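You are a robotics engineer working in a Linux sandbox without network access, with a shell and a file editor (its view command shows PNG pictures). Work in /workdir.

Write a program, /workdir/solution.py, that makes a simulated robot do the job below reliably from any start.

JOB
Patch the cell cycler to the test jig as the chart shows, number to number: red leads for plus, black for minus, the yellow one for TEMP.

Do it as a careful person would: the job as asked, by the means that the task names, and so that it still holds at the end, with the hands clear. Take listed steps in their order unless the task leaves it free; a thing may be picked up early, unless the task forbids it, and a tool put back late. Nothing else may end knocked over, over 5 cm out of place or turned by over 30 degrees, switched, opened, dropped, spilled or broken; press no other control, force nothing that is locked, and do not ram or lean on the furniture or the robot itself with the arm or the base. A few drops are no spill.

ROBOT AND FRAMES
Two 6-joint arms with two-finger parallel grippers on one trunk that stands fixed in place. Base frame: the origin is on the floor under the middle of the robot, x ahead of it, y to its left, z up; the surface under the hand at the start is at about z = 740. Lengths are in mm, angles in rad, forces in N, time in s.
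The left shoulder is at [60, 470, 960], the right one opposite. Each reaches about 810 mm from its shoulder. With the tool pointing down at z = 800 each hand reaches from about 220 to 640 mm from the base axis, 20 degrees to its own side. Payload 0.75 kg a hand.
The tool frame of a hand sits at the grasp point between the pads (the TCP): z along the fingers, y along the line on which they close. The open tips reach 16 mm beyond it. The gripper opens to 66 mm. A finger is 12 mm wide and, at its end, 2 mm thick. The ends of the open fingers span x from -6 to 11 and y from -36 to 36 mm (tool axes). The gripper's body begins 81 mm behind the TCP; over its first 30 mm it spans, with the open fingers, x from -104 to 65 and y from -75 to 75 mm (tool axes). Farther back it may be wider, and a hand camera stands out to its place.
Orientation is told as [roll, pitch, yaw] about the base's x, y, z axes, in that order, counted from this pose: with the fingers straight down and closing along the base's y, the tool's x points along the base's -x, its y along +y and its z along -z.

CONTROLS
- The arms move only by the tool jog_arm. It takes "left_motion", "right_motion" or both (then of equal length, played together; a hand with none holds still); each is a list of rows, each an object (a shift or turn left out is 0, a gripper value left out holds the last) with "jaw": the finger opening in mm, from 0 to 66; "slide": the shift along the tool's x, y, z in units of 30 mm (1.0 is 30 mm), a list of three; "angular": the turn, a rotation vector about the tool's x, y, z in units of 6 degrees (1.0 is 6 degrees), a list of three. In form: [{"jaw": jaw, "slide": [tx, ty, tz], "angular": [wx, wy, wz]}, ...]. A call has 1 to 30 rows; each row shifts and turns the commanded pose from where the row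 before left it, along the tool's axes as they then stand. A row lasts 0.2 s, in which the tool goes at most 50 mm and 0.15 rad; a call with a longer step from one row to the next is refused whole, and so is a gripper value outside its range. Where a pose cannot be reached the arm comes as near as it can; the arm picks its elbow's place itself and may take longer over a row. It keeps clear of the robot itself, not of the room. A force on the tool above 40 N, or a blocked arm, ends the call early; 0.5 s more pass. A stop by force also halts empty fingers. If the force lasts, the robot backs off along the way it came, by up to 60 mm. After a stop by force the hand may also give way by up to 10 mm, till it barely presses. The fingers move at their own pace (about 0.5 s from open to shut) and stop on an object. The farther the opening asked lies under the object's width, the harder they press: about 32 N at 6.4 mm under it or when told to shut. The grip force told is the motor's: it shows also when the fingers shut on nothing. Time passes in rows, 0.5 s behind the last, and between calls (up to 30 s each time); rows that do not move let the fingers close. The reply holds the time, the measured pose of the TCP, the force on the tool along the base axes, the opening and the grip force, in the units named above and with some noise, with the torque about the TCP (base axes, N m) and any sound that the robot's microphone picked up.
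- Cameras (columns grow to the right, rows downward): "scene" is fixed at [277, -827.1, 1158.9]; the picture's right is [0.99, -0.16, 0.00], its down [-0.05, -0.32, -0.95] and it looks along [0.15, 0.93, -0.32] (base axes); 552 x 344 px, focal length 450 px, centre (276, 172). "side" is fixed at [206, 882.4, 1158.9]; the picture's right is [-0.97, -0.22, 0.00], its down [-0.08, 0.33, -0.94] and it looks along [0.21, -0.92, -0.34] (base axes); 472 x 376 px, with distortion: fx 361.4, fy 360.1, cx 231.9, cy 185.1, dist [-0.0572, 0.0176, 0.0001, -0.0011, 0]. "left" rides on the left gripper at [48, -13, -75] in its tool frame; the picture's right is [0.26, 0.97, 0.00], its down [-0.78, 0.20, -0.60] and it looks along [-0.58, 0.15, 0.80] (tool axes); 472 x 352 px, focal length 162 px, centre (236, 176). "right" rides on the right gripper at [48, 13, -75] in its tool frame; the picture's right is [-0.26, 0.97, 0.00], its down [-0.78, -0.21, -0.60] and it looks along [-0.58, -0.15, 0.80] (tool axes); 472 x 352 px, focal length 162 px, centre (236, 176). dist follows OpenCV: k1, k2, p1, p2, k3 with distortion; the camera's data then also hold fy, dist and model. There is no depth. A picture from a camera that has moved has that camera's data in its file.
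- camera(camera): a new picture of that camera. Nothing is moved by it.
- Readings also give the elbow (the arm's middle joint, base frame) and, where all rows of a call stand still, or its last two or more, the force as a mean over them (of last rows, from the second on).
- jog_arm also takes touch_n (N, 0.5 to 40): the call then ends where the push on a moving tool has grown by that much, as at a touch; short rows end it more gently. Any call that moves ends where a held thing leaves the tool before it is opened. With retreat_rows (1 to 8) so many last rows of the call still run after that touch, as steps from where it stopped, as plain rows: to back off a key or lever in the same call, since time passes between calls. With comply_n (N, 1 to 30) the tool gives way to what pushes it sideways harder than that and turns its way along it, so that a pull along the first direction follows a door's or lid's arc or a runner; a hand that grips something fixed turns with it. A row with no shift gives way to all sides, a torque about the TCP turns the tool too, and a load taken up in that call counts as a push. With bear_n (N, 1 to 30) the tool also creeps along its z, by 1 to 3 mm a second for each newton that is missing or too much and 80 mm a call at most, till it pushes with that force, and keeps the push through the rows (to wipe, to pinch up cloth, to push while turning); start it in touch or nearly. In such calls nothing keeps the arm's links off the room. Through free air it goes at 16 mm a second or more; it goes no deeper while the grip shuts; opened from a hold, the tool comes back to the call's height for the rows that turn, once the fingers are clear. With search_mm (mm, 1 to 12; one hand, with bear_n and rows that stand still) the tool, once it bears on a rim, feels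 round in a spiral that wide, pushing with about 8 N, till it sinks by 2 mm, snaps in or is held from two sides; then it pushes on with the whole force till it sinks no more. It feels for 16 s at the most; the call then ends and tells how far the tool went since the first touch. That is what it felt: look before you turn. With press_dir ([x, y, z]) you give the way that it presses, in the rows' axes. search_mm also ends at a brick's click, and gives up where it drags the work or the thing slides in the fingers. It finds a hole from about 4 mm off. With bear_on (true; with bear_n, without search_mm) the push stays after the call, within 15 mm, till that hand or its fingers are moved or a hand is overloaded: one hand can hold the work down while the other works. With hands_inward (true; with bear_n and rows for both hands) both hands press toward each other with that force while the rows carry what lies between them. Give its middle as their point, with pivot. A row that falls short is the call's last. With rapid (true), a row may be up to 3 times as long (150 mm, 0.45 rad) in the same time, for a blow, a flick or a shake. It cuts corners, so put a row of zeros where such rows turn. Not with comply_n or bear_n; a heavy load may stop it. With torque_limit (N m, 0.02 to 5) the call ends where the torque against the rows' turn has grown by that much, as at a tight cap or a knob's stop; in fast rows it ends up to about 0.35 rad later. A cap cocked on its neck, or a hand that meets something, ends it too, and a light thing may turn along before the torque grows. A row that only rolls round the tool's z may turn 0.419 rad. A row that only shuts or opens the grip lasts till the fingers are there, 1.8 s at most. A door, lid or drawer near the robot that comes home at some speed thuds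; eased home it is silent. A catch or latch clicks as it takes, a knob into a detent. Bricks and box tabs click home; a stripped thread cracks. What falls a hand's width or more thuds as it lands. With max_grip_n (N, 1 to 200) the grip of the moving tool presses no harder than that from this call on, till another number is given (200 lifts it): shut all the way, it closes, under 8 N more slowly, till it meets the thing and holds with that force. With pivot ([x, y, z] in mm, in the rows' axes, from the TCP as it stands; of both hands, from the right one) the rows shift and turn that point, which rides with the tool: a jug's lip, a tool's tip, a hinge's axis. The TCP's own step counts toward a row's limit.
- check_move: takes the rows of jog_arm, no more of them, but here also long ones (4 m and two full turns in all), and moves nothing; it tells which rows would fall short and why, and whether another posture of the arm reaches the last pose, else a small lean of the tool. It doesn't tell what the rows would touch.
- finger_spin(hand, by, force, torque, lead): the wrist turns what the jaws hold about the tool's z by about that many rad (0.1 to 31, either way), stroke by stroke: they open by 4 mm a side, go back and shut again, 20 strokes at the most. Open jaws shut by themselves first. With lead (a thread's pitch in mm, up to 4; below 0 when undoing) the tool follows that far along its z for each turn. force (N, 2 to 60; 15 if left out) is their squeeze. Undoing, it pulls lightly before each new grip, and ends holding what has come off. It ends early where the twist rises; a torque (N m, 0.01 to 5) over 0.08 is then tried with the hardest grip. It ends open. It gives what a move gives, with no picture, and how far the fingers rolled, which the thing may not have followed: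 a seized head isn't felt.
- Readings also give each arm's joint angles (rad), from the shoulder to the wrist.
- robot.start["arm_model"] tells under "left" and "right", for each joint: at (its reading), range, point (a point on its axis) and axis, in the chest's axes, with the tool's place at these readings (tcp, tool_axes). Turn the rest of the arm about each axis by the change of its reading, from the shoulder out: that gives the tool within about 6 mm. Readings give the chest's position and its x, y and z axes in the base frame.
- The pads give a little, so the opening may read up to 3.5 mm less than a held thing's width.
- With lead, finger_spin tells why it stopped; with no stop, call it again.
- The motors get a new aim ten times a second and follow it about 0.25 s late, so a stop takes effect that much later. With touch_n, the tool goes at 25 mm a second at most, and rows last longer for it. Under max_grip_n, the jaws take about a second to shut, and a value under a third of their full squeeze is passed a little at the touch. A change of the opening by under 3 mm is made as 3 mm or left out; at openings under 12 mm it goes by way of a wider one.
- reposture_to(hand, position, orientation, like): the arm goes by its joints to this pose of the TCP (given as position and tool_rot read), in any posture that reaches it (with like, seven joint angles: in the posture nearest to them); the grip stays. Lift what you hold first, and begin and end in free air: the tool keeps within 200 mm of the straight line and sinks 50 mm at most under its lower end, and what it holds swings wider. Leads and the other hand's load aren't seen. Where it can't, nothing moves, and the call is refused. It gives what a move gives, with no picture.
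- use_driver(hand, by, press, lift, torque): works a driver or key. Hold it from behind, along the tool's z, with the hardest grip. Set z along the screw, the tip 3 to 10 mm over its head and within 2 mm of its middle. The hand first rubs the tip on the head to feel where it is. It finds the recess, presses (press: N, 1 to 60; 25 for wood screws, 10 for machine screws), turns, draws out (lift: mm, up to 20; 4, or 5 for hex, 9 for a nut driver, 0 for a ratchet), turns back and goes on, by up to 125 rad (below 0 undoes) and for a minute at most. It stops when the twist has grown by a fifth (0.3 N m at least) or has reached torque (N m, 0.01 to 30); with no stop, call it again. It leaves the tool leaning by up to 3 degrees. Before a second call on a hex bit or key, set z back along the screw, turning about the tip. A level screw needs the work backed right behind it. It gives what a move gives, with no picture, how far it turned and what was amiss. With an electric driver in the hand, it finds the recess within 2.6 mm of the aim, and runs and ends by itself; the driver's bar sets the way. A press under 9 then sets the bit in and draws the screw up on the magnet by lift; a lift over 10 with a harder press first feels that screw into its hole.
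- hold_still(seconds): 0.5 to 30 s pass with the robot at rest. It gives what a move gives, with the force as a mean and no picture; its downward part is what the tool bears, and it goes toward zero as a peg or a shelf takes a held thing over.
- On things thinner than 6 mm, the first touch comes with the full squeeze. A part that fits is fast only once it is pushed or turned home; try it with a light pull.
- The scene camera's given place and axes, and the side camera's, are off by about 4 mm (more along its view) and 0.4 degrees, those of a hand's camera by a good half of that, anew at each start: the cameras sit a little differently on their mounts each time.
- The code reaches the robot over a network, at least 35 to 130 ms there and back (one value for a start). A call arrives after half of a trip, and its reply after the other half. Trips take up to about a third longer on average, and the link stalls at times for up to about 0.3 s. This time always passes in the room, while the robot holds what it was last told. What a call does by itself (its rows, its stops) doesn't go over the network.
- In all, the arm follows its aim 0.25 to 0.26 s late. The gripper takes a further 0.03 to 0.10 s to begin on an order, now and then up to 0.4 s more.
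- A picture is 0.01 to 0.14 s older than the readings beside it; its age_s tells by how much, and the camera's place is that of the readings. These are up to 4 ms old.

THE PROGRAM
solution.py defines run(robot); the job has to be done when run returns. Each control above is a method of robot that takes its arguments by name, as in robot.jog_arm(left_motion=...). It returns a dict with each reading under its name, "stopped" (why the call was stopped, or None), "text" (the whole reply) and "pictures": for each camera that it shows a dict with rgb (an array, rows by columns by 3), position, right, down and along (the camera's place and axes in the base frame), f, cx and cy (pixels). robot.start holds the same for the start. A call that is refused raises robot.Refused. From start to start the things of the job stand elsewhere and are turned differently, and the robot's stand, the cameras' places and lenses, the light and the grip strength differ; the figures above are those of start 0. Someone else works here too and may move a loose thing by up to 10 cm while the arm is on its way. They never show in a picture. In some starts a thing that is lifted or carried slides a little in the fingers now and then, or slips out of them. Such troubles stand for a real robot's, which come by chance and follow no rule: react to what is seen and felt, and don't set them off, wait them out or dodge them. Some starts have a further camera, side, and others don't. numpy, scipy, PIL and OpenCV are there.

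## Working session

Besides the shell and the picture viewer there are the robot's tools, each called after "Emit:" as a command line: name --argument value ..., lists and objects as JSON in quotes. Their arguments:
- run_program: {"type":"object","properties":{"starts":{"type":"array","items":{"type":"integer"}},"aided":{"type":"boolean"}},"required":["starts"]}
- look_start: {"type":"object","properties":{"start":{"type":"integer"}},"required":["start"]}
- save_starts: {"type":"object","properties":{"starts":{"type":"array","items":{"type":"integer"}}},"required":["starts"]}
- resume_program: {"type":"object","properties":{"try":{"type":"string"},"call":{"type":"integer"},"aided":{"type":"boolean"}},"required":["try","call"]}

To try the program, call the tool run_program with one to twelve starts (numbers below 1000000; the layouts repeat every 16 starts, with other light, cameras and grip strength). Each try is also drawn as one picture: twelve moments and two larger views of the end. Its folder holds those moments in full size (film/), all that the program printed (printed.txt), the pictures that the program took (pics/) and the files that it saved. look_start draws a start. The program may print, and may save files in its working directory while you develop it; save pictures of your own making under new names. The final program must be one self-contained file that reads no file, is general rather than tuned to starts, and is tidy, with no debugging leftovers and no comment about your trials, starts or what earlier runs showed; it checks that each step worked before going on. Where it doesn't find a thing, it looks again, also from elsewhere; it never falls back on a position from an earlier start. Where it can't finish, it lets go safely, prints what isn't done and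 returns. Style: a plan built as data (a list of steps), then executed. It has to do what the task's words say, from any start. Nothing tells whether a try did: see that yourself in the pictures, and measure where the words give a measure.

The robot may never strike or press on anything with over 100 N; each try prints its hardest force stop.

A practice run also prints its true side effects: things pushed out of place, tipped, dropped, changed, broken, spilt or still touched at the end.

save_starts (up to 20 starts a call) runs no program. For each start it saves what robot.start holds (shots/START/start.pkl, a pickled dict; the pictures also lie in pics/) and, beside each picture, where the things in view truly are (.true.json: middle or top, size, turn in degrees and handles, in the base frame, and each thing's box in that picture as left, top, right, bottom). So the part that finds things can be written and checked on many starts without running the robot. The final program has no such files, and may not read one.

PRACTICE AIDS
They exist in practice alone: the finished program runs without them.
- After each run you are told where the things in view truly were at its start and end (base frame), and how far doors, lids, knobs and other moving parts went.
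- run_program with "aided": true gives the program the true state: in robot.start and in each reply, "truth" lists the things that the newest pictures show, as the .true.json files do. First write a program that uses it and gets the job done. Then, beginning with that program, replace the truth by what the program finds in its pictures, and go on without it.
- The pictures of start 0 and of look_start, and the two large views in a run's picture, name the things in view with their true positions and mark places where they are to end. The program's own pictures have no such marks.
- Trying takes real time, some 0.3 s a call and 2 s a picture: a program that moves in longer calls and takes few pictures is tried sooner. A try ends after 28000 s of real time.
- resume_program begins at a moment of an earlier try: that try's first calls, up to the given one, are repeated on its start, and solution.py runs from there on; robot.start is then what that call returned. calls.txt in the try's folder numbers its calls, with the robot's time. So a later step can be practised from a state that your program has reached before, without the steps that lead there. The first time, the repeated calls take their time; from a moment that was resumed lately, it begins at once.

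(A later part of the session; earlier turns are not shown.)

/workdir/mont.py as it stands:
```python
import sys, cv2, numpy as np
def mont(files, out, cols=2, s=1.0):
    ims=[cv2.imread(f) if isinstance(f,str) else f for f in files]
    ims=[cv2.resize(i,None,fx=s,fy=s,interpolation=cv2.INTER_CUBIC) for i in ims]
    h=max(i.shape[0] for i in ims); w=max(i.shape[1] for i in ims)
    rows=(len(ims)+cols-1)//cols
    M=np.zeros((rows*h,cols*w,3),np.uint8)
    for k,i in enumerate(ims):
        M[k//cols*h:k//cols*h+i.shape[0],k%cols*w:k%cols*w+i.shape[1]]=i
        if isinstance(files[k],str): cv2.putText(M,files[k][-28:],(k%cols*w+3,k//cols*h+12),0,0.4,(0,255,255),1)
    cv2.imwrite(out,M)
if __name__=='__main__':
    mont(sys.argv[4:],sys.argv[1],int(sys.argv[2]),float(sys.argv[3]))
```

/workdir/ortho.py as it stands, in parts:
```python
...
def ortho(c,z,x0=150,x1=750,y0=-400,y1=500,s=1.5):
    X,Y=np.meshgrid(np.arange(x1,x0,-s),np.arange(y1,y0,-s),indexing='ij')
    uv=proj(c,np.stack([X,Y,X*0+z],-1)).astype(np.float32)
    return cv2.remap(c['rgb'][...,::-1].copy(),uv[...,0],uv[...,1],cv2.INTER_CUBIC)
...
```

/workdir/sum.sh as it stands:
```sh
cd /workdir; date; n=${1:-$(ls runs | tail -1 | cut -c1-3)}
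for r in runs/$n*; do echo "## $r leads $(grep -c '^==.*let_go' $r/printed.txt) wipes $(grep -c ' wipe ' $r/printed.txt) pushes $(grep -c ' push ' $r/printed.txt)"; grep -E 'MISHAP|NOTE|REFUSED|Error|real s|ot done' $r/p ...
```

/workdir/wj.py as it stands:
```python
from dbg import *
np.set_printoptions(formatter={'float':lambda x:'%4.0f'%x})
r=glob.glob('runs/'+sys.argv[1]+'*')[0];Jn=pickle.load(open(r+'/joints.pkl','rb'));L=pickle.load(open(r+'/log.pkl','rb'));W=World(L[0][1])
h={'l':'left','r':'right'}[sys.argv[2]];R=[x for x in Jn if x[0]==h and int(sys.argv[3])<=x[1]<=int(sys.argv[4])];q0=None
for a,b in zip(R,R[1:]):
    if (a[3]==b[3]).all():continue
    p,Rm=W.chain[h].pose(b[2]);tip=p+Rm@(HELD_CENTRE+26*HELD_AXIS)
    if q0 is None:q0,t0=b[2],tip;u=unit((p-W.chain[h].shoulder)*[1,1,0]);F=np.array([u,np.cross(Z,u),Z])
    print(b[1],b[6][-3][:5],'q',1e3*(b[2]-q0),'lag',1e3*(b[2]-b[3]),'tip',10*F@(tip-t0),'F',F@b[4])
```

Emit:
run_program --starts '[8,12,14,15,32,33]'

```text
start 8: the program ran to its end; ended at 1030 s after 675 calls; force stops 0; side effects: none; picture: runs/032_start8/film.png
truly, at the start (base frame, mm): red lead middle [301.0, 338.0, 742.0]; red plug middle [415.0, 330.0, 746.0], turned 78.0 degrees; red plug middle [409.0, 298.0, 746.0], turned 78.0 degrees; black lead middle [312.0, 248.0, 742.0]; black plug middle [425.0, 264.0, 746.0], turned 90.0 degrees; black plug middle [425.0, 232.0, 746.0], turned 90.0 degrees; red lead middle [276.0, 200.0, 742.0]; red plug middle [391.0, 199.0, 746.0], turned 81.0 degrees; red plug middle [386.0, 167.0, 746.0], turned 81.0 degrees; black lead middle [296.0, 105.0, 742.0]; black plug middle [408.0, 130.0, 746.0], turned 94.0 degrees; black plug middle [411.0, 97.0, 746.0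], turned 94.0 degrees; yellow lead middle [297.0, 54.0, 742.0]; yellow plug middle [411.0, 66.0, 746.0], turned 88.0 degrees; yellow plug middle [410.0, 34.0, 746.0], turned 88.0 degrees; red lead middle [272.0, -27.0, 742.0]
truly, at the end (base frame, mm): red lead middle [605.0, 49.0, 854.0]; red plug middle [588.0, -91.0, 794.0], turned -51.0 degrees; red plug middle [552.0, 185.0, 819.0], turned -91.0 degrees; black lead middle [561.0, 48.0, 859.0]; black plug middle [546.0, -91.0, 794.0], turned -51.0 degrees; black plug middle [510.0, 185.0, 819.0], turned -93.0 degrees; red lead middle [606.0, 96.0, 851.0]; red plug middle [588.0, -45.0, 794.0], turned -45.0 degrees; red plug middle [552.0, 231.0, 819.0], turned -89.0 degrees; black lead middle [558.0, 1.0, 857.0]; black plug middle [546.0, -137.0, 794.0], turned -50.0 degrees; black plug middle [510.0, 139.0, 819.0], turned -112.0 degrees; yellow lead middle [580.0, -43.0, 858.0]; yellow plug middle [566.0, -183.0, 794.0], turned -54.0 degrees; yellow plug middle [530.0, 93.0, 819.0], turned -100.0 degrees; red lead middle [606.0, 144.0, 841.0]

start 12: the program ran to its end; ended at 946 s after 623 calls; force stops 0; side effects: none; picture: runs/032_start12/film.png
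truly, at the start (base frame, mm): red lead middle [304.0, 309.0, 742.0]; red plug middle [418.0, 326.0, 746.0], turned 90.0 degrees; red plug middle [418.0, 293.0, 746.0], turned 90.0 degrees; black lead middle [308.0, 254.0, 742.0]; black plug middle [422.0, 263.0, 746.0], turned 87.0 degrees; black plug middle [420.0, 230.0, 746.0], turned 87.0 degrees; red lead middle [318.0, 178.0, 742.0]; red plug middle [431.0, 197.0, 746.0], turned 91.0 degrees; red plug middle [432.0, 164.0, 746.0], turned 91.0 degrees; black lead middle [314.0, 113.0, 742.0]; black plug middle [428.0, 131.0, 746.0], turned 91.0 degrees; black plug middle [428.0, 98.0, 746.0], turned 91.0 degrees; yellow lead middle [301.0, 59.0, 742.0]; yellow plug middle [415.0, 66.0, 746.0], turned 85.0 degrees; yellow plug middle [412.0, 33.0, 746.0], turned 85.0 degrees; red lead middle [295.0, -34.0, 742.0]
truly, at the end (base frame, mm): red lead middle [588.0, 48.0, 852.0]; red plug middle [545.0, -84.0, 794.0], turned -51.0 degrees; red plug middle [552.0, 185.0, 819.0], turned -90.0 degrees; black lead middle [545.0, 47.0, 854.0]; black plug middle [503.0, -85.0, 794.0], turned -47.0 degrees; black plug middle [510.0, 185.0, 819.0], turned -95.0 degrees; red lead middle [587.0, 142.0, 841.0]; red plug middle [541.0, 8.0, 794.0], turned -41.0 degrees; red plug middle [552.0, 277.0, 819.0], turned -84.0 degrees; black lead middle [545.0, 1.0, 855.0]; black plug middle [505.0, -131.0, 794.0], turned -45.0 degrees; black plug middle [510.0, 139.0, 819.0], turned -98.0 degrees; yellow lead middle [565.0, -45.0, 858.0]; yellow plug middle [526.0, -176.0, 794.0], turned -51.0 degrees; yellow plug middle [530.0, 93.0, 819.0], turned -111.0 degrees; red lead middle [588.0, 96.0, 843.0]

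start 14: the program ran to its end; ended at 1010 s after 643 calls; force stops 0; side effects: none; picture: runs/032_start14/film.png
truly, at the start (base frame, mm): red lead middle [296.0, 323.0, 742.0]; red plug middle [410.0, 334.0, 746.0], turned 88.0 degrees; red plug middle [408.0, 301.0, 746.0], turned 88.0 degrees; black lead middle [294.0, 262.0, 742.0]; black plug middle [408.0, 270.0, 746.0], turned 86.0 degrees; black plug middle [406.0, 237.0, 746.0], turned 86.0 degrees; red lead middle [323.0, 183.0, 742.0]; red plug middle [437.0, 197.0, 746.0], turned 89.0 degrees; red plug middle [436.0, 164.0, 746.0], turned 89.0 degrees; black lead middle [286.0, 126.0, 742.0]; black plug middle [400.0, 132.0, 746.0], turned 85.0 degrees; black plug middle [397.0, 99.0, 746.0], turned 85.0 degrees; yellow lead middle [279.0, 41.0, 742.0]; yellow plug middle [390.0, 68.0, 746.0], turned 95.0 degrees; yellow plug middle [394.0, 35.0, 746.0], turned 95.0 degrees; red lead middle [302.0, -12.0, 742.0]
truly, at the end (base frame, mm): red lead middle [593.0, 46.0, 852.0]; red plug middle [563.0, -93.0, 794.0], turned -48.0 degrees; red plug middle [552.0, 185.0, 819.0], turned -93.0 degrees; black lead middle [550.0, -1.0, 857.0]; black plug middle [523.0, -141.0, 794.0], turned -57.0 degrees; black plug middle [510.0, 139.0, 819.0], turned -96.0 degrees; red lead middle [595.0, 93.0, 847.0]; red plug middle [561.0, -47.0, 794.0], turned -43.0 degrees; red plug middle [552.0, 231.0, 819.0], turned -87.0 degrees; black lead middle [550.0, 45.0, 856.0]; black plug middle [521.0, -95.0, 794.0], turned -47.0 degrees; black plug middle [510.0, 185.0, 819.0], turned -94.0 degrees; yellow lead middle [572.0, -47.0, 858.0]; yellow plug middle [545.0, -186.0, 794.0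], turned -54.0 degrees; yellow plug middle [530.0, 93.0, 819.0], turned -99.0 degrees; red lead middle [593.0, 140.0, 844.0]

start 15: the program ran to its end; ended at 1021 s after 645 calls; force stops 0; side effects: none; picture: runs/032_start15/film.png
truly, at the start (base frame, mm): red lead middle [312.0, 329.0, 742.0]; red plug middle [427.0, 330.0, 746.0], turned 82.0 degrees; red plug middle [423.0, 297.0, 746.0], turned 82.0 degrees; black lead middle [285.0, 247.0, 742.0]; black plug middle [399.0, 259.0, 746.0], turned 88.0 degrees; black plug middle [397.0, 226.0, 746.0], turned 88.0 degrees; red lead middle [312.0, 182.0, 742.0]; red plug middle [425.0, 198.0, 746.0], turned 90.0 degrees; red plug middle [425.0, 166.0, 746.0], turned 90.0 degrees; black lead middle [313.0, 115.0, 742.0]; black plug middle [426.0, 133.0, 746.0], turned 91.0 degrees; black plug middle [427.0, 100.0, 746.0], turned 91.0 degrees; yellow lead middle [278.0, 46.0, 742.0]; yellow plug middle [391.0, 62.0, 746.0], turned 90.0 degrees; yellow plug middle [391.0, 29.0, 746.0], turned 90.0 degrees; red lead middle [313.0, -2.0, 743.0]
truly, at the end (base frame, mm): red lead middle [596.0, 46.0, 852.0]; red plug middle [570.0, -94.0, 794.0], turned -50.0 degrees; red plug middle [552.0, 185.0, 819.0], turned -101.0 degrees; black lead middle [553.0, 46.0, 852.0]; black plug middle [528.0, -94.0, 794.0], turned -51.0 degrees; black plug middle [510.0, 185.0, 819.0], turned -91.0 degrees; red lead middle [598.0, 94.0, 848.0]; red plug middle [569.0, -48.0, 794.0], turned -44.0 degrees; red plug middle [552.0, 231.0, 819.0], turned -86.0 degrees; black lead middle [554.0, 0.0, 854.0]; black plug middle [528.0, -140.0, 794.0], turned -48.0 degrees; black plug middle [510.0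, 139.0, 819.0], turned -98.0 degrees; yellow lead middle [573.0, -47.0, 857.0]; yellow plug middle [549.0, -186.0, 794.0], turned -53.0 degrees; yellow plug middle [530.0, 93.0, 819.0], turned -99.0 degrees; red lead middle [596.0, 141.0, 841.0]

start 32: the program ran to its end; ended at 952 s after 622 calls; force stops 0; side effects: none; picture: runs/032_start32/film.png
truly, at the start (base frame, mm): red lead middle [297.0, 329.0, 742.0]; red plug middle [412.0, 335.0, 746.0], turned 85.0 degrees; red plug middle [409.0, 303.0, 746.0], turned 85.0 degrees; black lead middle [304.0, 254.0, 742.0]; black plug middle [418.0, 265.0, 746.0], turned 88.0 degrees; black plug middle [417.0, 232.0, 746.0], turned 88.0 degrees; red lead middle [311.0, 187.0, 742.0]; red plug middle [425.0, 201.0, 746.0], turned 88.0 degrees; red plug middle [424.0, 168.0, 746.0], turned 88.0 degrees; black lead middle [284.0, 102.0, 742.0]; black plug middle [396.0, 129.0, 746.0], turned 97.0 degrees; black plug middle [397.0, 96.0, 746.0], turned 90.0 degrees; yellow lead middle [296.0, 57.0, 743.0]; yellow plug middle [407.0, 63.0, 746.0], turned 82.0 degrees; yellow plug middle [411.0, 29.0, 746.0], turned 84.0 degrees; red lead middle [312.0, -16.0, 742.0]
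truly, at the end (base frame, mm): red lead middle [605.0, 52.0, 855.0]; red plug middle [582.0, -85.0, 794.0], turned -53.0 degrees; red plug middle [552.0, 185.0, 819.0], turned -90.0 degrees; black lead middle [560.0, 50.0, 858.0]; black plug middle [540.0, -87.0, 794.0], turned -49.0 degrees; black plug middle [510.0, 185.0, 819.0], turned -93.0 degrees; red lead middle [606.0, 99.0, 850.0]; red plug middle [581.0, -39.0, 794.0], turned -47.0 degrees; red plug middle [552.0, 231.0, 819.0], turned -88.0 degrees; black lead middle [561.0, 4.0, 859.0]; black plug middle [542.0, -133.0, 794.0], turned -51.0 degrees; black plug middle [510.0, 139.0, 819.0], turned -95.0 degrees; yellow lead middle [582.0, -40.0, 858.0]; yellow plug middle [564.0, -178.0, 794.0], turned -38.0 degrees; yellow plug middle [530.0, 93.0, 819.0], turned -114.0 degrees; red lead middle [605.0, 146.0, 846.0]

start 33: the program ran to its end; ended at 1025 s after 655 calls; force stops 0; side effects: none; picture: runs/032_start33/film.png
truly, at the start (base frame, mm): red lead middle [312.0, 314.0, 742.0]; red plug middle [425.0, 330.0, 746.0], turned 90.0 degrees; red plug middle [425.0, 298.0, 746.0], turned 90.0 degrees; black lead middle [321.0, 259.0, 742.0]; black plug middle [436.0, 264.0, 746.0], turned 84.0 degrees; black plug middle [432.0, 231.0, 746.0], turned 84.0 degrees; red lead middle [273.0, 190.0, 742.0]; red plug middle [387.0, 198.0, 746.0], turned 86.0 degrees; red plug middle [385.0, 165.0, 746.0], turned 86.0 degrees; black lead middle [320.0, 120.0, 742.0]; black plug middle [434.0, 130.0, 746.0], turned 86.0 degrees; black plug middle [432.0, 97.0, 746.0], turned 86.0 degrees; yellow lead middle [291.0, 42.0, 742.0]; yellow plug middle [404.0, 61.0, 746.0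], turned 91.0 degrees; yellow plug middle [405.0, 28.0, 746.0], turned 91.0 degrees; red lead middle [299.0, -20.0, 742.0]
truly, at the end (base frame, mm): red lead middle [593.0, 46.0, 853.0]; red plug middle [562.0, -93.0, 794.0], turned -52.0 degrees; red plug middle [552.0, 185.0, 819.0], turned -91.0 degrees; black lead middle [550.0, 47.0, 853.0]; black plug middle [520.0, -91.0, 794.0], turned -43.0 degrees; black plug middle [510.0, 185.0, 819.0], turned -108.0 degrees; red lead middle [596.0, 94.0, 848.0]; red plug middle [565.0, -47.0, 794.0], turned -45.0 degrees; red plug middle [552.0, 231.0, 819.0], turned -88.0 degrees; black lead middle [550.0, 0.0, 854.0]; black plug middle [518.0, -136.0, 794.0], turned -49.0 degrees; black plug middle [510.0, 139.0, 819.0], turned -106.0 degrees; yellow lead middle [567.0, -47.0, 857.0]; yellow plug middle [535.0, -183.0, 794.0], turned -51.0 degrees; yellow plug middle [530.0, 93.0, 819.0], turned -101.0 degrees; red lead middle [597.0, 141.0, 845.0]
```

```bash
cd /workdir && sh sum.sh 032
```

```text
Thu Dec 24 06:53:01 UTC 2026
## runs/032_start12 leads 9 wipes 19 pushes 18
real s 1315
## runs/032_start14 leads 9 wipes 21 pushes 18
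real s 1316
## runs/032_start15 leads 9 wipes 19 pushes 18
MISHAP 3- 447 448 3-: a plug has shifted in the fingers
real s 1364
## runs/032_start32 leads 9 wipes 19 pushes 18
real s 1260
## runs/032_start33 leads 9 wipes 19 pushes 18
real s 1330
## runs/032_start8 leads 9 wipes 18 pushes 18
  NOTE 39 jog_arm None ['heard: thud, thud']
  NOTE 352 jog_arm None ['heard: thud']
real s 1414
```

```bash
cd /workdir && for r in runs/032*; do grep -v '^$' $r/printed.txt | tail -2 | head -1; done; grep -h -B2 -A1 'FAIL' runs/032*/printed.txt | cut -c1-400; grep -B8 -A12 MISHAP runs/032_start15/printed.txt | cut -c1-300; grep -B7 -A6 NOTE runs/032_start8/printed.txt | cut -c1-300
```

```text
All nine leads are plugged in.
All nine leads are plugged in.
All nine leads are plugged in.
All nine leads are plugged in.
All nine leads are plugged in.
All nine leads are plugged in.
  wipe l -4,-1,6/3 -1,2,-4/5 -1,0,-5/4 0,0,-17/5 => [ 0.2  0.2 -3.3] F8 OK trim -5
  check 372 right (array([11.1, -0.1,  2.5, -0.3,  0.5]), 0.73) 10.2 trim 3
  wipe r -2,5,9/4 2,-2,-1/4 1,1,-0/5 4,-3,-1/4 2,0,-0/4 4,-1,-0/4 6,1,-0/6 6,2,-1/5 FAIL trim 2
  check 384 right (array([11. , -0.1,  2.5,  0.3,  0.2]), 0.8) 10.2 trim 2
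--
== 2+ plug_in 109 110
  check 110 left (array([ 9.8,  0. ,  8.4, -1.2, -3.5]), 0.86) 10.3 trim 1
  wipe l -2,-6,15/3 2,3,2/2 0,-1,-3/4 4,-1,-1/5 3,-3,1/6 6,-0,1/3 6,-0,-1/6 8,2,-1/4 FAIL trim -4
  check 122 left (array([ 9.8,  0.1,  9. , -0.9, -1.4]), 0.86) 10.3 trim -4
--
== 2- plug_in 512 513
  check 513 left (array([10.4, -0.2,  4.5, -0.4, -0.1]), 0.85) 10.3 trim 5
  wipe l -3,-8,18/1 1,1,3/3 -1,-8,2/3 4,-1,3/3 2,-8,2/3 6,-2,-0/4 5,-4,1/6 7,-1,1/4 FAIL trim -5
  check 525 left (array([10.4,  0.1,  4.8, -0.3, -0.1]), 0.89) 10.3 trim -5
--
== 1- plug_in 593 594
  check 594 left (array([11.7, -0.1,  8.7, -1. , -3. ]), 0.88) 10.3 trim 2
  wipe l -2,-10,37/2 2,-0,22/3 -0,-9,3/3 3,-1,-1/4 => [ 4.5 -0.9  0.1] F13 4,-5,5/8 5,-6,2/5 FAIL trim -2
  check 606 left (array([11.6,  0. ,  8.2, -0.5, -5. ]), 0.88) 10.3 trim -2
--
== 2- plug_in 486 487
  check 487 left (array([12.4,  0.1,  3.6,  0.4, -3.7]), 0.88) 10.3 trim -1
  wipe l -4,-4,-3/5 -1,-2,-1/5 -2,-1,-0/6 -1,-1,-2/7 -2,-4,-5/6 1,-2,-4/7 0,-4,-6/3 4,2,-12/3 FAIL trim 5
  check 499 left (array([12.1, -0.1,  2.8, -0.8, -7.4]), 0.84) 10.3 trim 5
--
  wipe l -4,-0,-3/6 -1,2,-4/6 -2,-1,-5/3 -0,-0,-23/3 => [ 0.2 -0.3 -3.8] F6 OK trim -6
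  check 601 right (array([ 7.1, -0.1,  7.8, -0.7,  3.9]), 0.63) 10.3 trim -7
  wipe r -6,-1,0/10 -6,-1,-0/9 -6,1,1/6 -4,0,1/5 -6,5,6/2 -0,-5,0/4 -2,2,3/4 0,-2,1/6 FAIL trim 0
  check 613 right (array([ 6.9,  0. ,  6.8, -0.7,  5.5]), 0.63) 10.3 trim 0
  settle 431 [-0.4  0.8 -1.2]
  grip right (array([12.3,  0. ,  3.8, -0. ,  6.7]), 1.25) 10.1
== 3- regrip 432 433
== 3- carry 432 433
== 3- plug_in 437 438
  check 438 left (array([11.2,  0. ,  7.9, -0.1,  0. ]), 0.83) 10.1 trim -0
  wipe l -4,-5,1/6 -3,-3,3/7 -3,-6,2/4 0,1,-9/3 -0,-0,-14/5 => [ 0.2  0.1 -3.1] F7 OK trim 1

MISHAP 3- 447 448 3-: a plug has shifted in the fingers
== 3- recover 449 450
== 3- take_lead 454 455
== 3- take_other_end 454 455
== 3- regrip 454 455
  hang 459 [349.6   9.  938.7] [ 3.8 12.4] 1.01 [] 0.3
  follow 463 [354.1  10.4 938.4] [ 4.5  1.3 -0.3] [ 4.1 11.3] 1.25
  follow 465 [348.4   8.2 938.8] [-2.  -1.1  0.1] [ 4.9 11.9] 1.23
  settle 466 [ 0.  -0.5  0.6]
  grip right (array([10.3,  0. ,  3.5, -0. ,  1.2]), 1.23) 9.8
== 3- carry 467 468
== 3- plug_in 472 473
  check 473 left (array([11.1, -0.1,  7.3, -0.3,  0. ]), 0.86) 10.1 trim 0
== survey survey 0 1
== 1+ take_lead 22 23
  lying 26 [([420, 334, 746], -13, 1.19), ([413, 301, 746], -13, 1.18), ([389, 1, 746], 6, 1.14), ([389, 169, 746], -8, 1.12), ([441, -111, 746], 18, 1.14), ([395, 202, 746], -8, 1.13), ([391, -32, 746], 6, 1.15)]
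  lying 28 [([392, -31, 746], 5, 1.21)]
  lying 30 [([392, -31, 746], 5, 1.26)]
  grip left (array([10.4,  0. ,  9.8,  0. ,  0.4]), 1.26) 10.2
== 1+ take_other_end 38 39
  NOTE 39 jog_arm None ['heard: thud, thud']
  hang 42 [347.7   9.3 940.6] [1.2 1. ] 1.26 [] 0.2
  follow 46 [351.9  10.6 940.3] [ 4.1  1.3 -0.3] [1.2 1.2] 1.42
  follow 48 [350.8  10.2 940.2] [ 1.8  0.4 -0.5] [1.2 1.2] 1.46
  settle 49 [-0.8  0.   1. ]
  grip right (array([10. ,  0. ,  2.9,  0. , -0.4]), 1.46) 10.2
== 1+ regrip 50 51
--
  push l [-1.   0.1 -3.2] [ -1.2  -0.2 -13.6] snap OK
== TEMP let_go 334 335
== 4- take_lead 337 338
  lying 341 [([427, 234, 746], 0, 0.96), ([413, 98, 746], 3, 0.89), ([411, 132, 746], 4, 0.86), ([427, 266, 746], 6, 0.93), ([382, 91, 746], -63, 0.66)]
  lying 343 [([414, 99, 746], 3, 0.88)]
  lying 345 [([414, 99, 746], 3, 0.96)]
  grip left (array([10.6,  0. ,  9.9,  0. ,  0.2]), 0.96) 9.9
  NOTE 352 jog_arm None ['heard: thud']
== 4- take_other_end 353 354
  hang 357 [343.6   9.5 941.6] [-0.4  4.3] 1.11 [] 0.2
  follow 361 [349.6  10.9 941.3] [ 6.   1.3 -0.3] [-0.4  4.4] 1.22
  follow 363 [346.8  10.8 941.5] [ 2.4  1.2 -0.7] [-2.9  6.8] 1.29
  settle 363 [-0.8  0.5  0.9]
  grip right (array([10.1,  0. ,  3. ,  0. , -1.5]), 1.29) 10.2
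```

```bash
cd /workdir && grep -c thud runs/03*/printed.txt runs/02[5-9]*/printed.txt | grep -v ':0'; grep -A1 'take_lead' runs/032_start8/printed.txt | grep lying | cut -c1-260; python show.py 032_start8 3 1.3 take_lead; grep -A1 '1+ take_lead' runs/031_start8/printed.txt | cut -c1-300;  grep -A3 '1+ take_lead' runs/031_start8/printed.txt | tail -1
```

```text
runs/032_start8/printed.txt:2
  lying 26 [([420, 334, 746], -13, 1.19), ([413, 301, 746], -13, 1.18), ([389, 1, 746], 6, 1.14), ([389, 169, 746], -8, 1.12), ([441, -111, 746], 18, 1.14), ([395, 202, 746], -8, 1.13), ([391, -32, 746], 6, 1.15)]
  lying 85 [([419, 334, 746], -13, 1.19), ([412, 301, 746], -13, 1.18), ([389, 169, 746], -8, 1.12), ([394, 202, 746], -8, 1.13), ([440, -111, 746], 18, 1.15)]
  lying 146 [([419, 334, 746], -13, 1.19), ([412, 301, 746], -12, 1.18), ([441, -111, 746], 20, 1.13)]
  lying 209 [([440, -111, 746], 18, 1.16)]
  lying 281 [([414, 35, 746], -2, 1.17), ([415, 69, 746], -3, 1.14), ([384, 37, 746], -8, 0.6)]
  lying 341 [([427, 234, 746], 0, 0.96), ([413, 98, 746], 3, 0.89), ([411, 132, 746], 4, 0.86), ([427, 266, 746], 6, 0.93), ([382, 91, 746], -63, 0.66)]
  lying 421 [([427, 234, 746], 0, 0.89), ([427, 267, 746], 6, 0.91)]
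  lying 488 []
  lying 571 []
== 1+ take_lead 22 23
  lying 26 [([419, 334, 746], -13, 1.18), ([412, 302, 746], -13, 1.17), ([441, -110, 746], 19, 1.14), ([390, 169, 746], -8, 1.13), ([388, 1, 746], 6, 1.13), ([395, 202, 746], -8, 1.14), ([391, -32, 746], 6, 1.14)]
  lying 30 [([392, -31, 746], 5, 1.26)]
```

View /workdir/v/m.png

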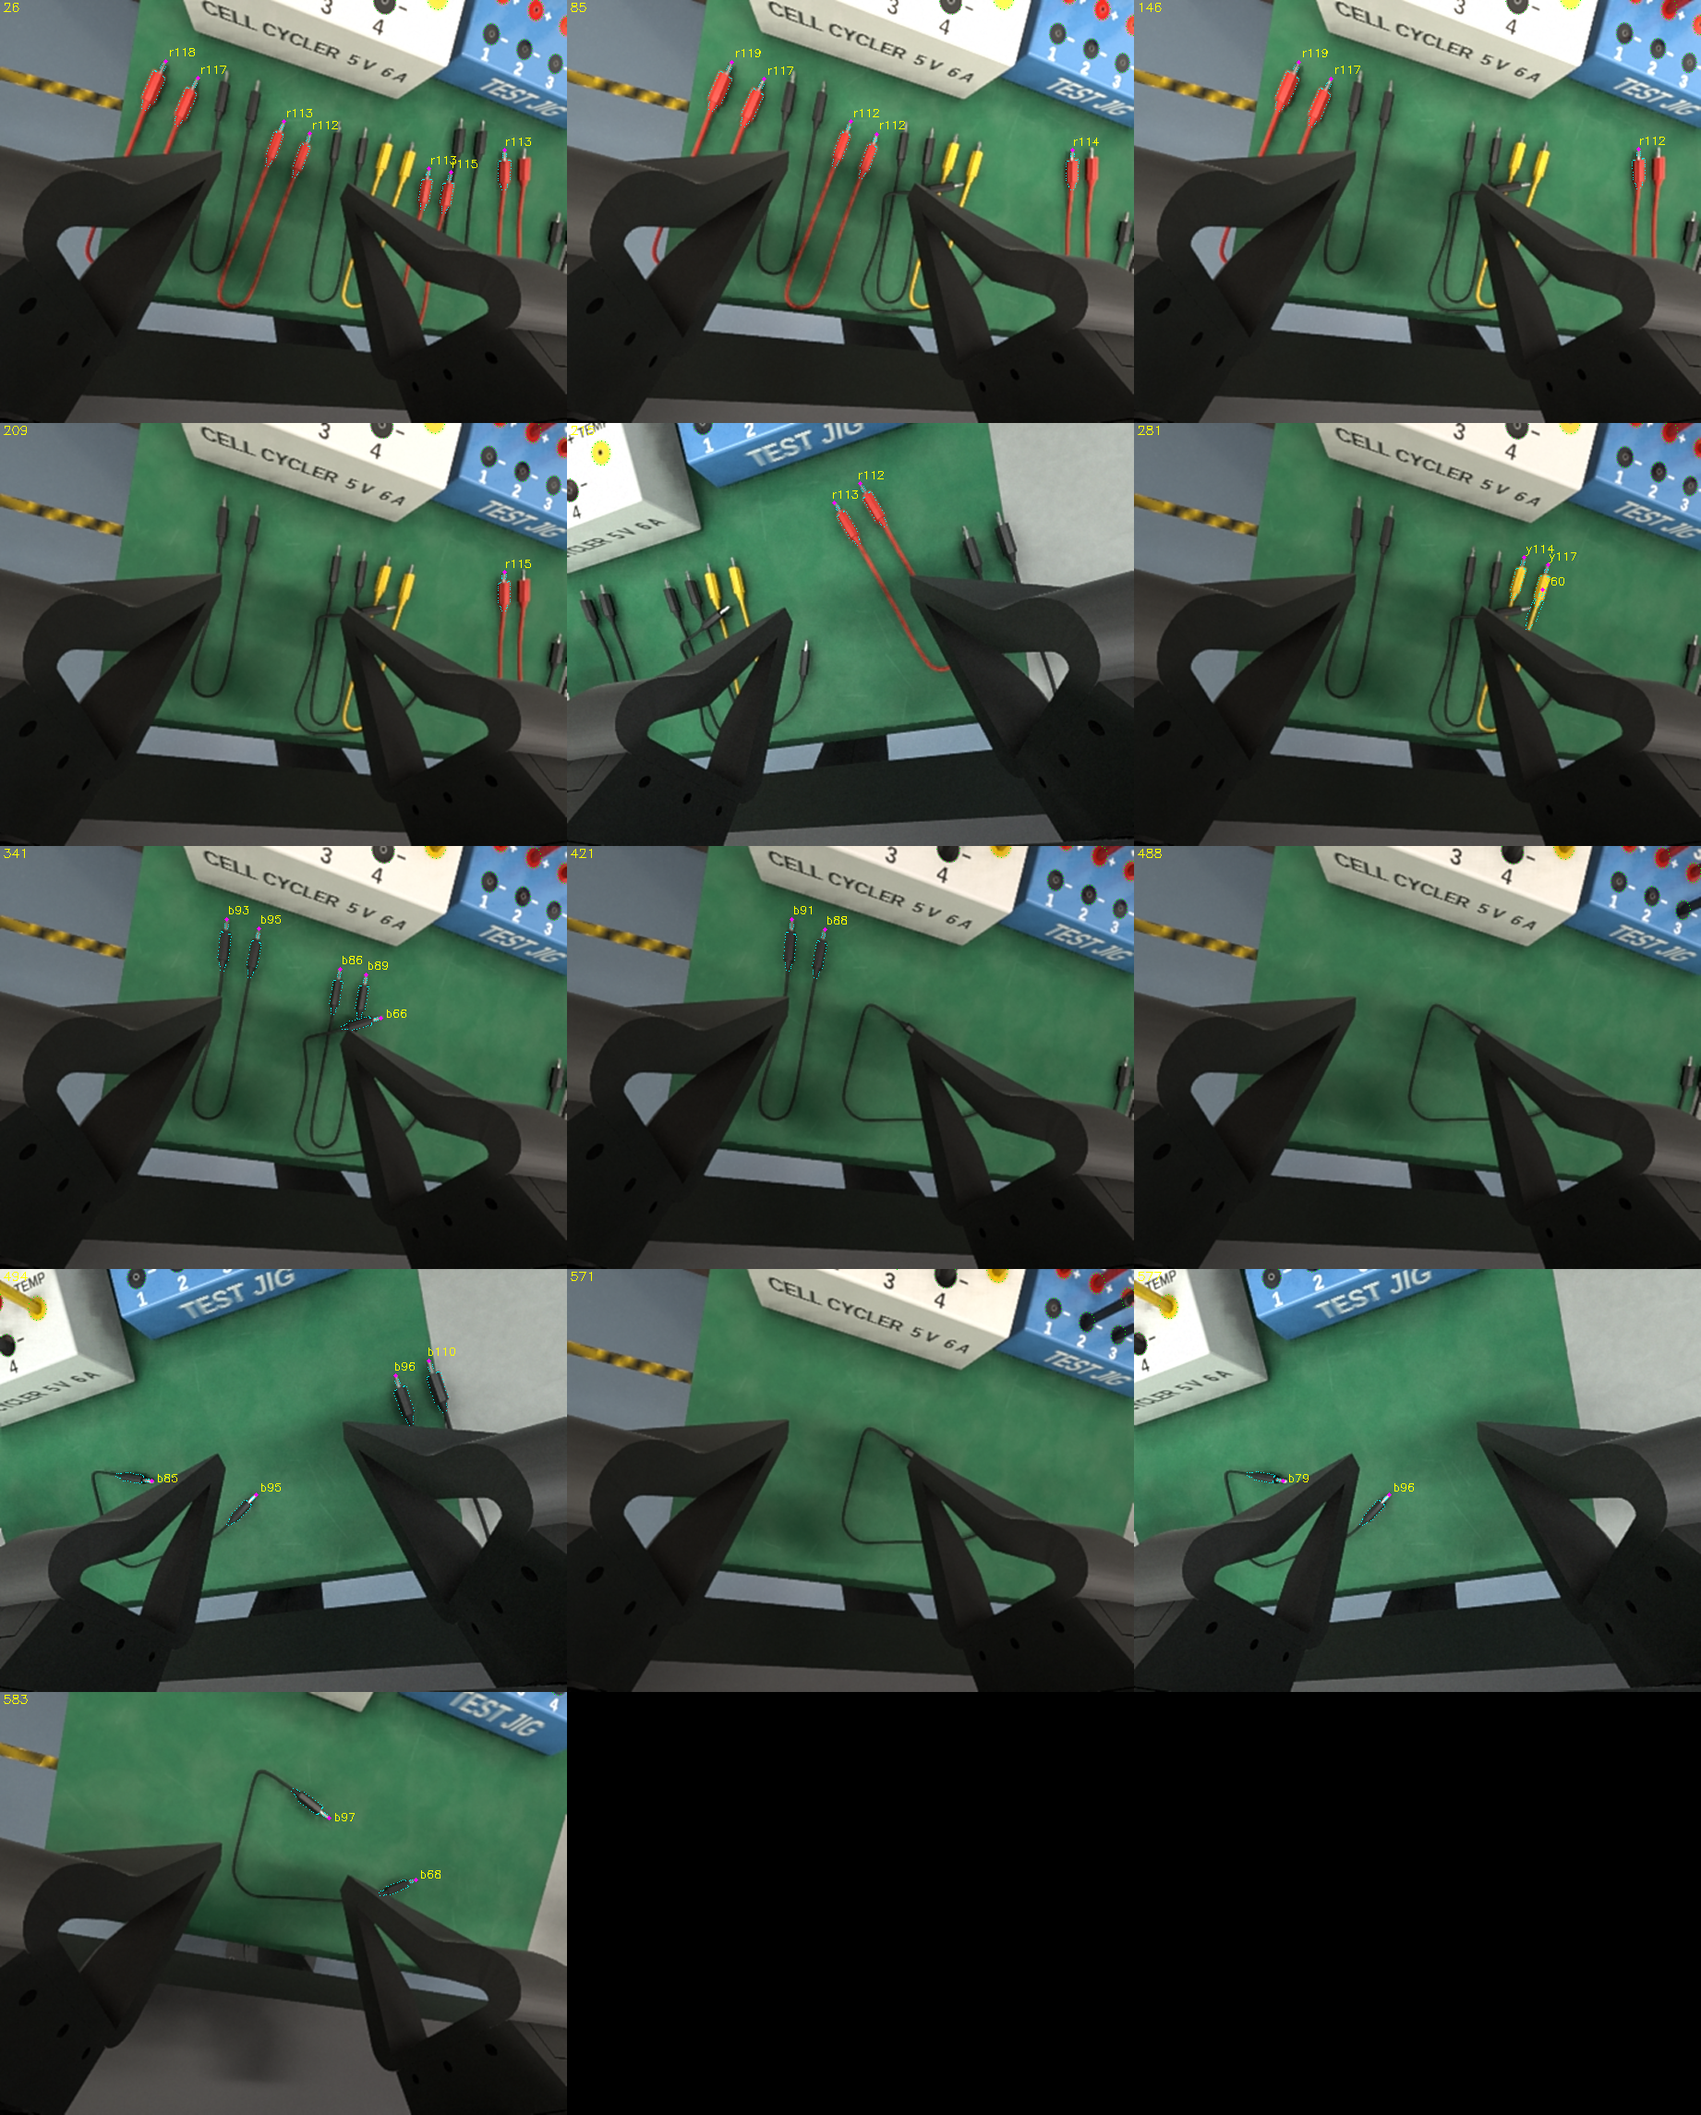

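```bash
cd /workdir && cat ortho.py; ls shots | head -30; python show.py 032_start8 | cut -c1-400
```

```text
import pickle, numpy as np, cv2, json, glob
from mont import mont
def proj(c,P):
    d=P-np.array(c['position']); z=d@np.array(c['along']); x=d@np.array(c['right'])/z; y=d@np.array(c['down'])/z
    if 'dist' in c:
        k1,k2,p1,p2,k3=c['dist']; r=x*x+y*y; s=1+k1*r+k2*r*r+k3*r**3
        x,y=x*s+2*p1*x*y+p2*(r+2*x*x), y*s+p1*(r+2*y*y)+2*p2*x*y
    return np.stack([c['cx']+c['f']*x,c['cy']+c.get('fy',c['f'])*y],-1)
def ortho(c,z,x0=150,x1=750,y0=-400,y1=500,s=1.5):
    X,Y=np.meshgrid(np.arange(x1,x0,-s),np.arange(y1,y0,-s),indexing='ij')
    uv=proj(c,np.stack([X,Y,X*0+z],-1)).astype(np.float32)
    return cv2.remap(c['rgb'][...,::-1].copy(),uv[...,0],uv[...,1],cv2.INTER_CUBIC)
if __name__=='__main__':
    ims=[]
    for s in range(16):
        d=pickle.load(open(f'shots/{s}/start.pkl','rb'))
        T=json.load(open(f'shots/{s}/pics/000_scene.true.json'))['things']
        print(s,list(d['pictures']),d['pictures']['scene']['position'],d['pictures']['left']['f'],d['pictures']['left'].get('dist'),d['pictures']['left']['rgb'].shape,d['chest position'],d['left_position'],d['right_position'],d['arm_model']['left']['point'][1])
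        print('   ',[(t['name'][0],*map(int,t['centre']),int(t['yaw'])) for t in T if 'plug' in t['name']])
        im=ortho(d['pictures']['scene'],745); cv2.putText(im,str(s),(5,20),0,.7,(0,255,255),2)
        for x in range(200,750,100): cv2.line(im,(0,int((750-x)/1.5)),(600,int((750-x)/1.5)),(255,255,255),1)
        for y in range(-300,500,100): cv2.line(im,(int((500-y)/1.5),0),(int((500-y)/1.5),400),(255,255,255) if y else (0,0,255),1)
        ims.append(im)
    mont(ims,'v/a.png',4,0.8)
0
1
10
11
12
13
14
15
2
3
4
5
6
7
8
9
7:l.survey 9:l.survey 11:l.survey 16:r.survey 18:r.survey 20:r.survey 26:l.take_lead 28:l.pick 30:l.pick 42:r.find_hang 44:r.find_hang 46:r.take_othe 48:r.take_othe 52:l.<genexpr> 53:r.<genexpr> 56:l.check_gri 62:l.depth 63:r.check_gri 69:r.depth 73:r.depth 85:l.take_lead 87:l.pick 89:l.pick 100:r.find_hang 102:r.find_hang 104:r.take_othe 106:r.take_othe 110:l.<genexpr> 111:r.<genexpr> 114:l.check
```

```bash
cd /workdir && cat > t20.py <<'EOF'
from ortho import *
ims=[]
for s in range(16):
    d=pickle.load(open(f'shots/{s}/start.pkl','rb'))
    a=ortho(d['pictures']['right'],742,170,480,-260,380,1.);b=ortho(d['pictures']['left'],742,170,480,-260,380,1.)
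    def fing(x):return cv2.dilate(cv2.morphologyEx((x.max(-1)<75).astype(np.uint8),cv2.MORPH_OPEN,np.ones((15,15))),np.ones((5,5)))>0
    left=np.zeros(a.shape[:2],bool);left[:,:280]=1
    use=(left&~fing(b))|(fing(a)&~fing(b));im=np.where(use[...,None],b,a)
    cv2.putText(im,str(s),(5,20),0,.7,(0,255,255),2);ims.append(im)
mont(ims,'v/m.png',3,1)
EOF
python t20.py
```

```text
(no output)
```

View /workdir/v/m.png

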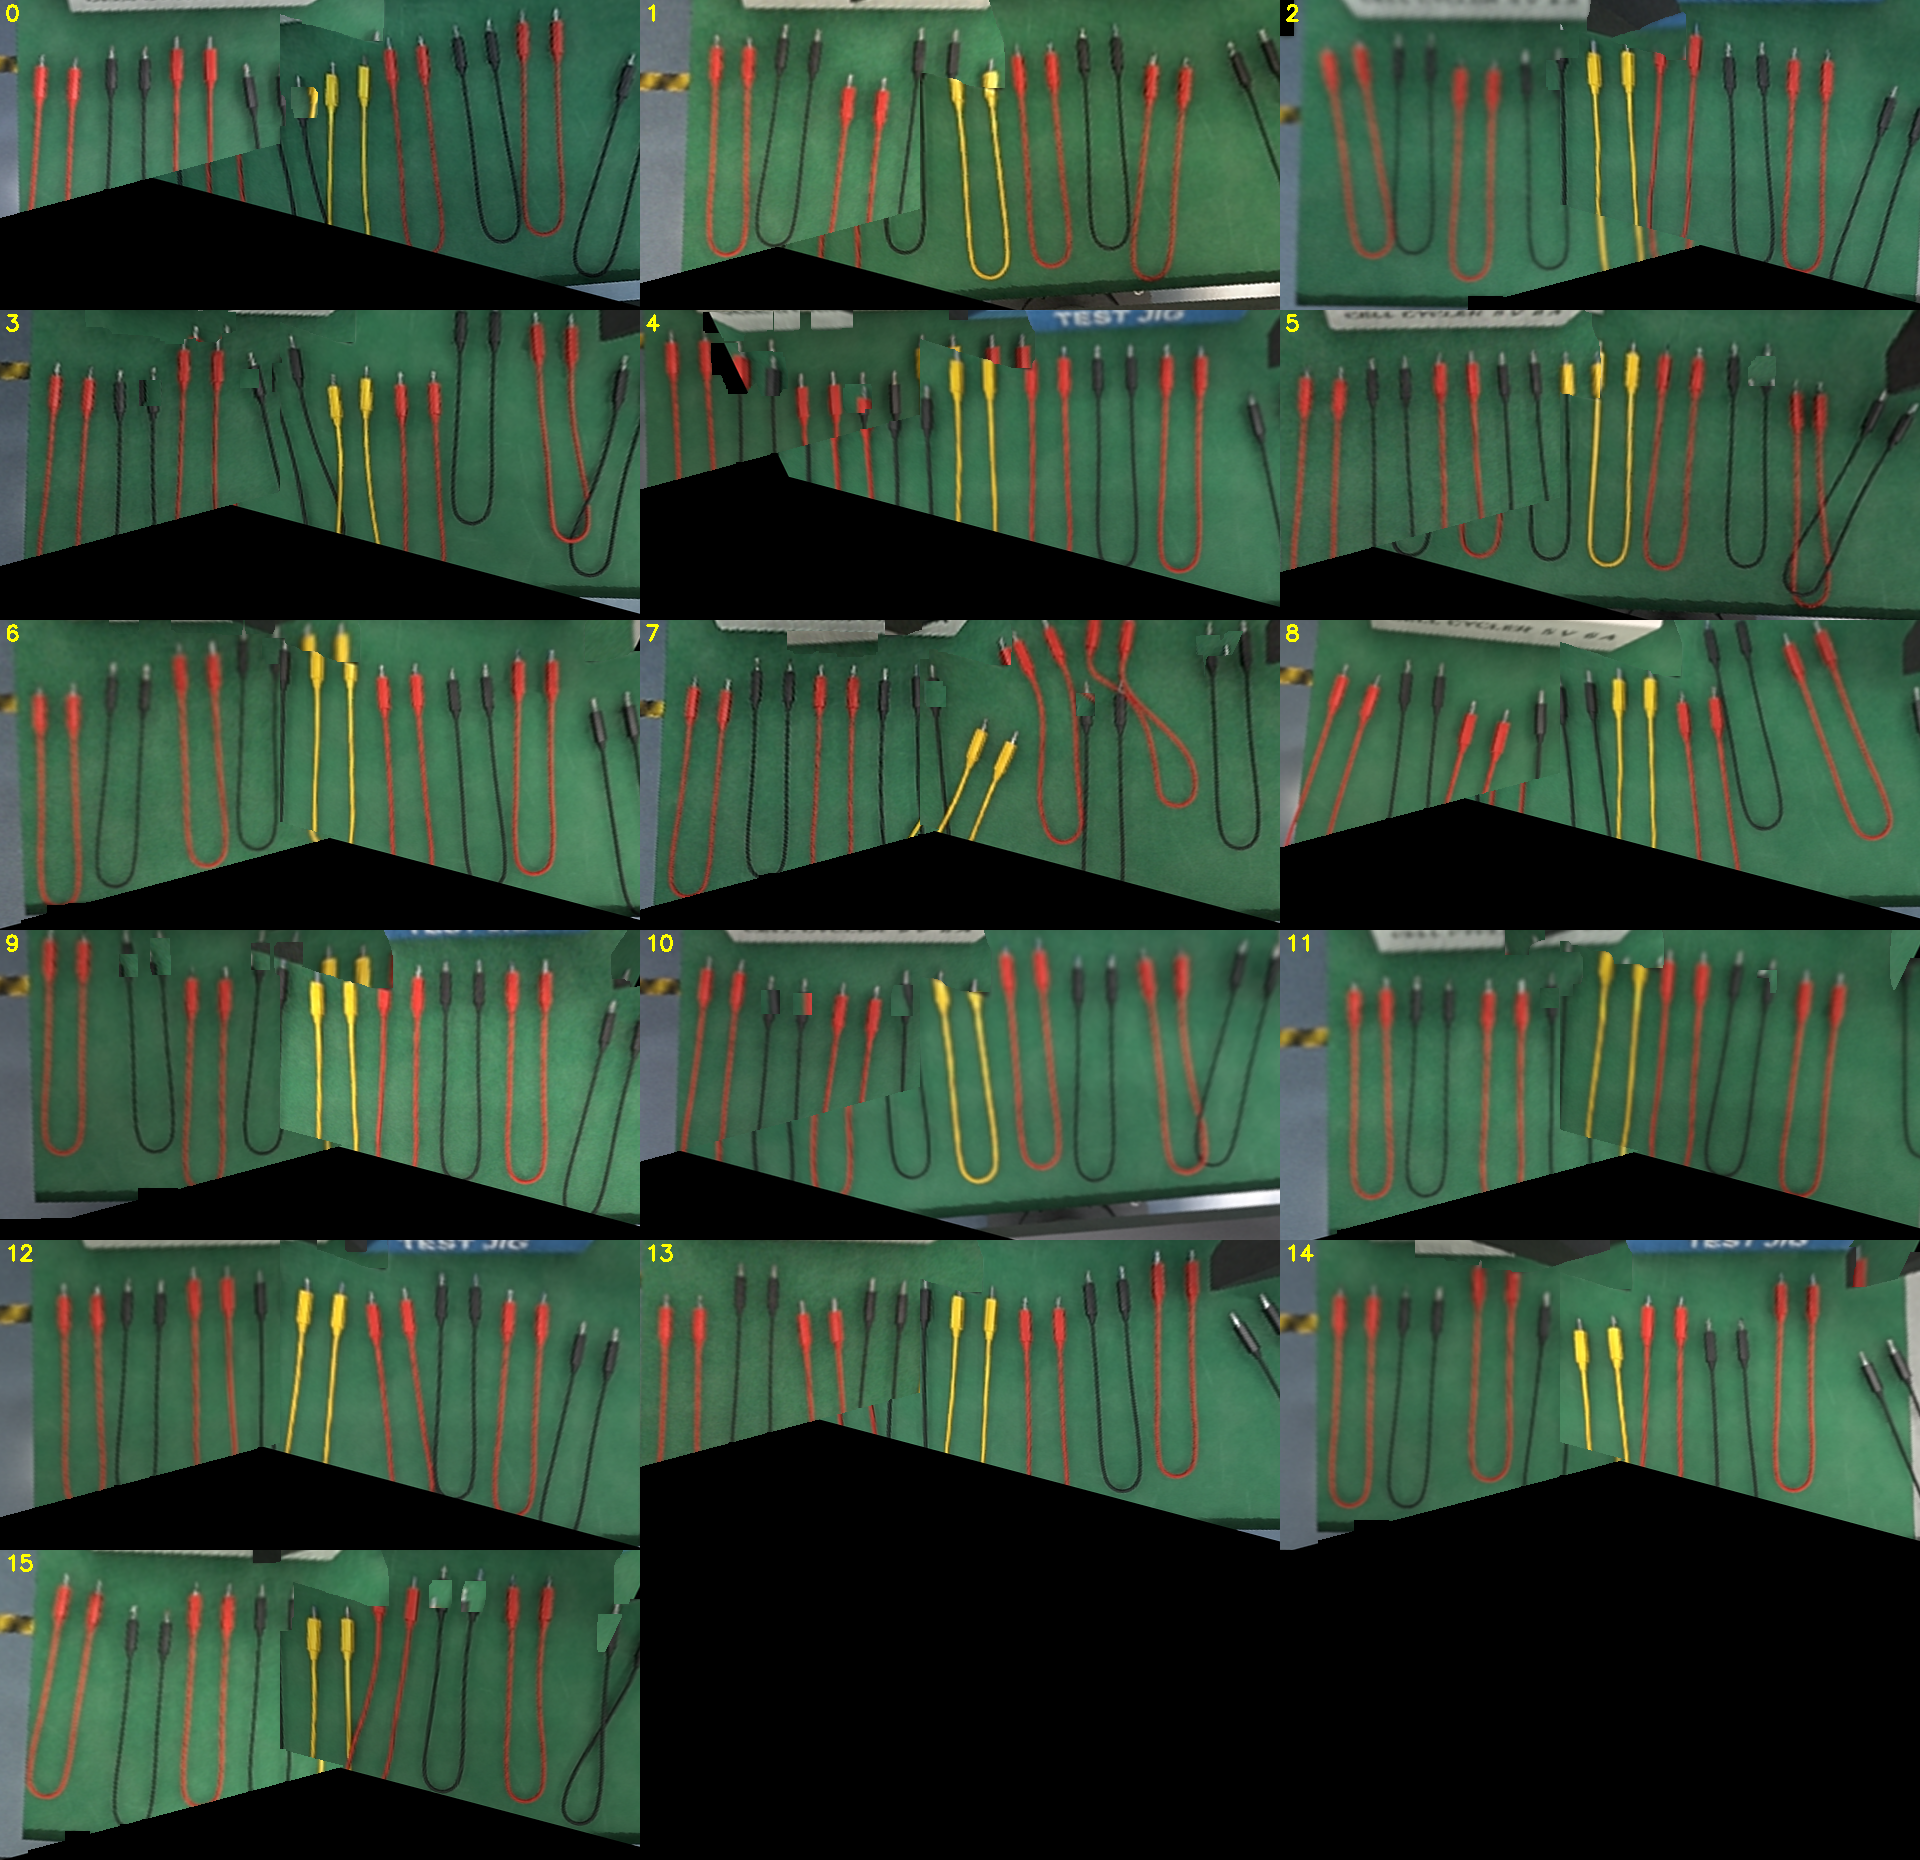

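```bash
cd /workdir && python show.py 032_start8 2 1.8 28 30 343 345; python wj.py 032_start8 l 26 40
```

```text
29 move q [   0    0    0    0    0    0] lag [   4    3   22    2    0    5] tip [   0    0    0] F [ -10    1    2]
31 move q [   2   21   -3  -10  -14   -0] lag [  -2    4   15    2    9    5] tip [   3   -8 -103] F [  -8    1    3]
32 move q [   0   25    0  -10  -27   -4] lag [   3    3   19    2   -3    2] tip [  12   -9 -136] F [  -4    0    5]
33 move q [   1   28   -7  -11  -18    4] lag [  -2    1   14    1   -2   -5] tip [   8   -6 -134] F [  -9    2    4]
34 move q [   1   30  -10  -10  -18    4] lag [  -3   -2   10    2   12  -10] tip [  14   -8 -135] F [ -15    2   10]
35 press q [   2   29   -5  -17  -21   17] lag [   2   14   13   -2  -10    3] tip [  10   -5 -133] F [   6   -2    4]
37 move q [   1 -166  -39   64  176 -149] lag [   1   49   19    8   -7   -2] tip [ -16  -15 1018] F [  -1   -1   -4]
38 trave q [-107 -835  227  205   29 -955] lag [   1   42   -6   10    7   -9] tip [-481  211 3879] F [   9   -1    2]
39 trave q [  -0 -877   35   72  162 1659] lag [ -29   45   53   42  -22 -568] tip [-1031  -27 4470] F [   1   -0   -3]
```

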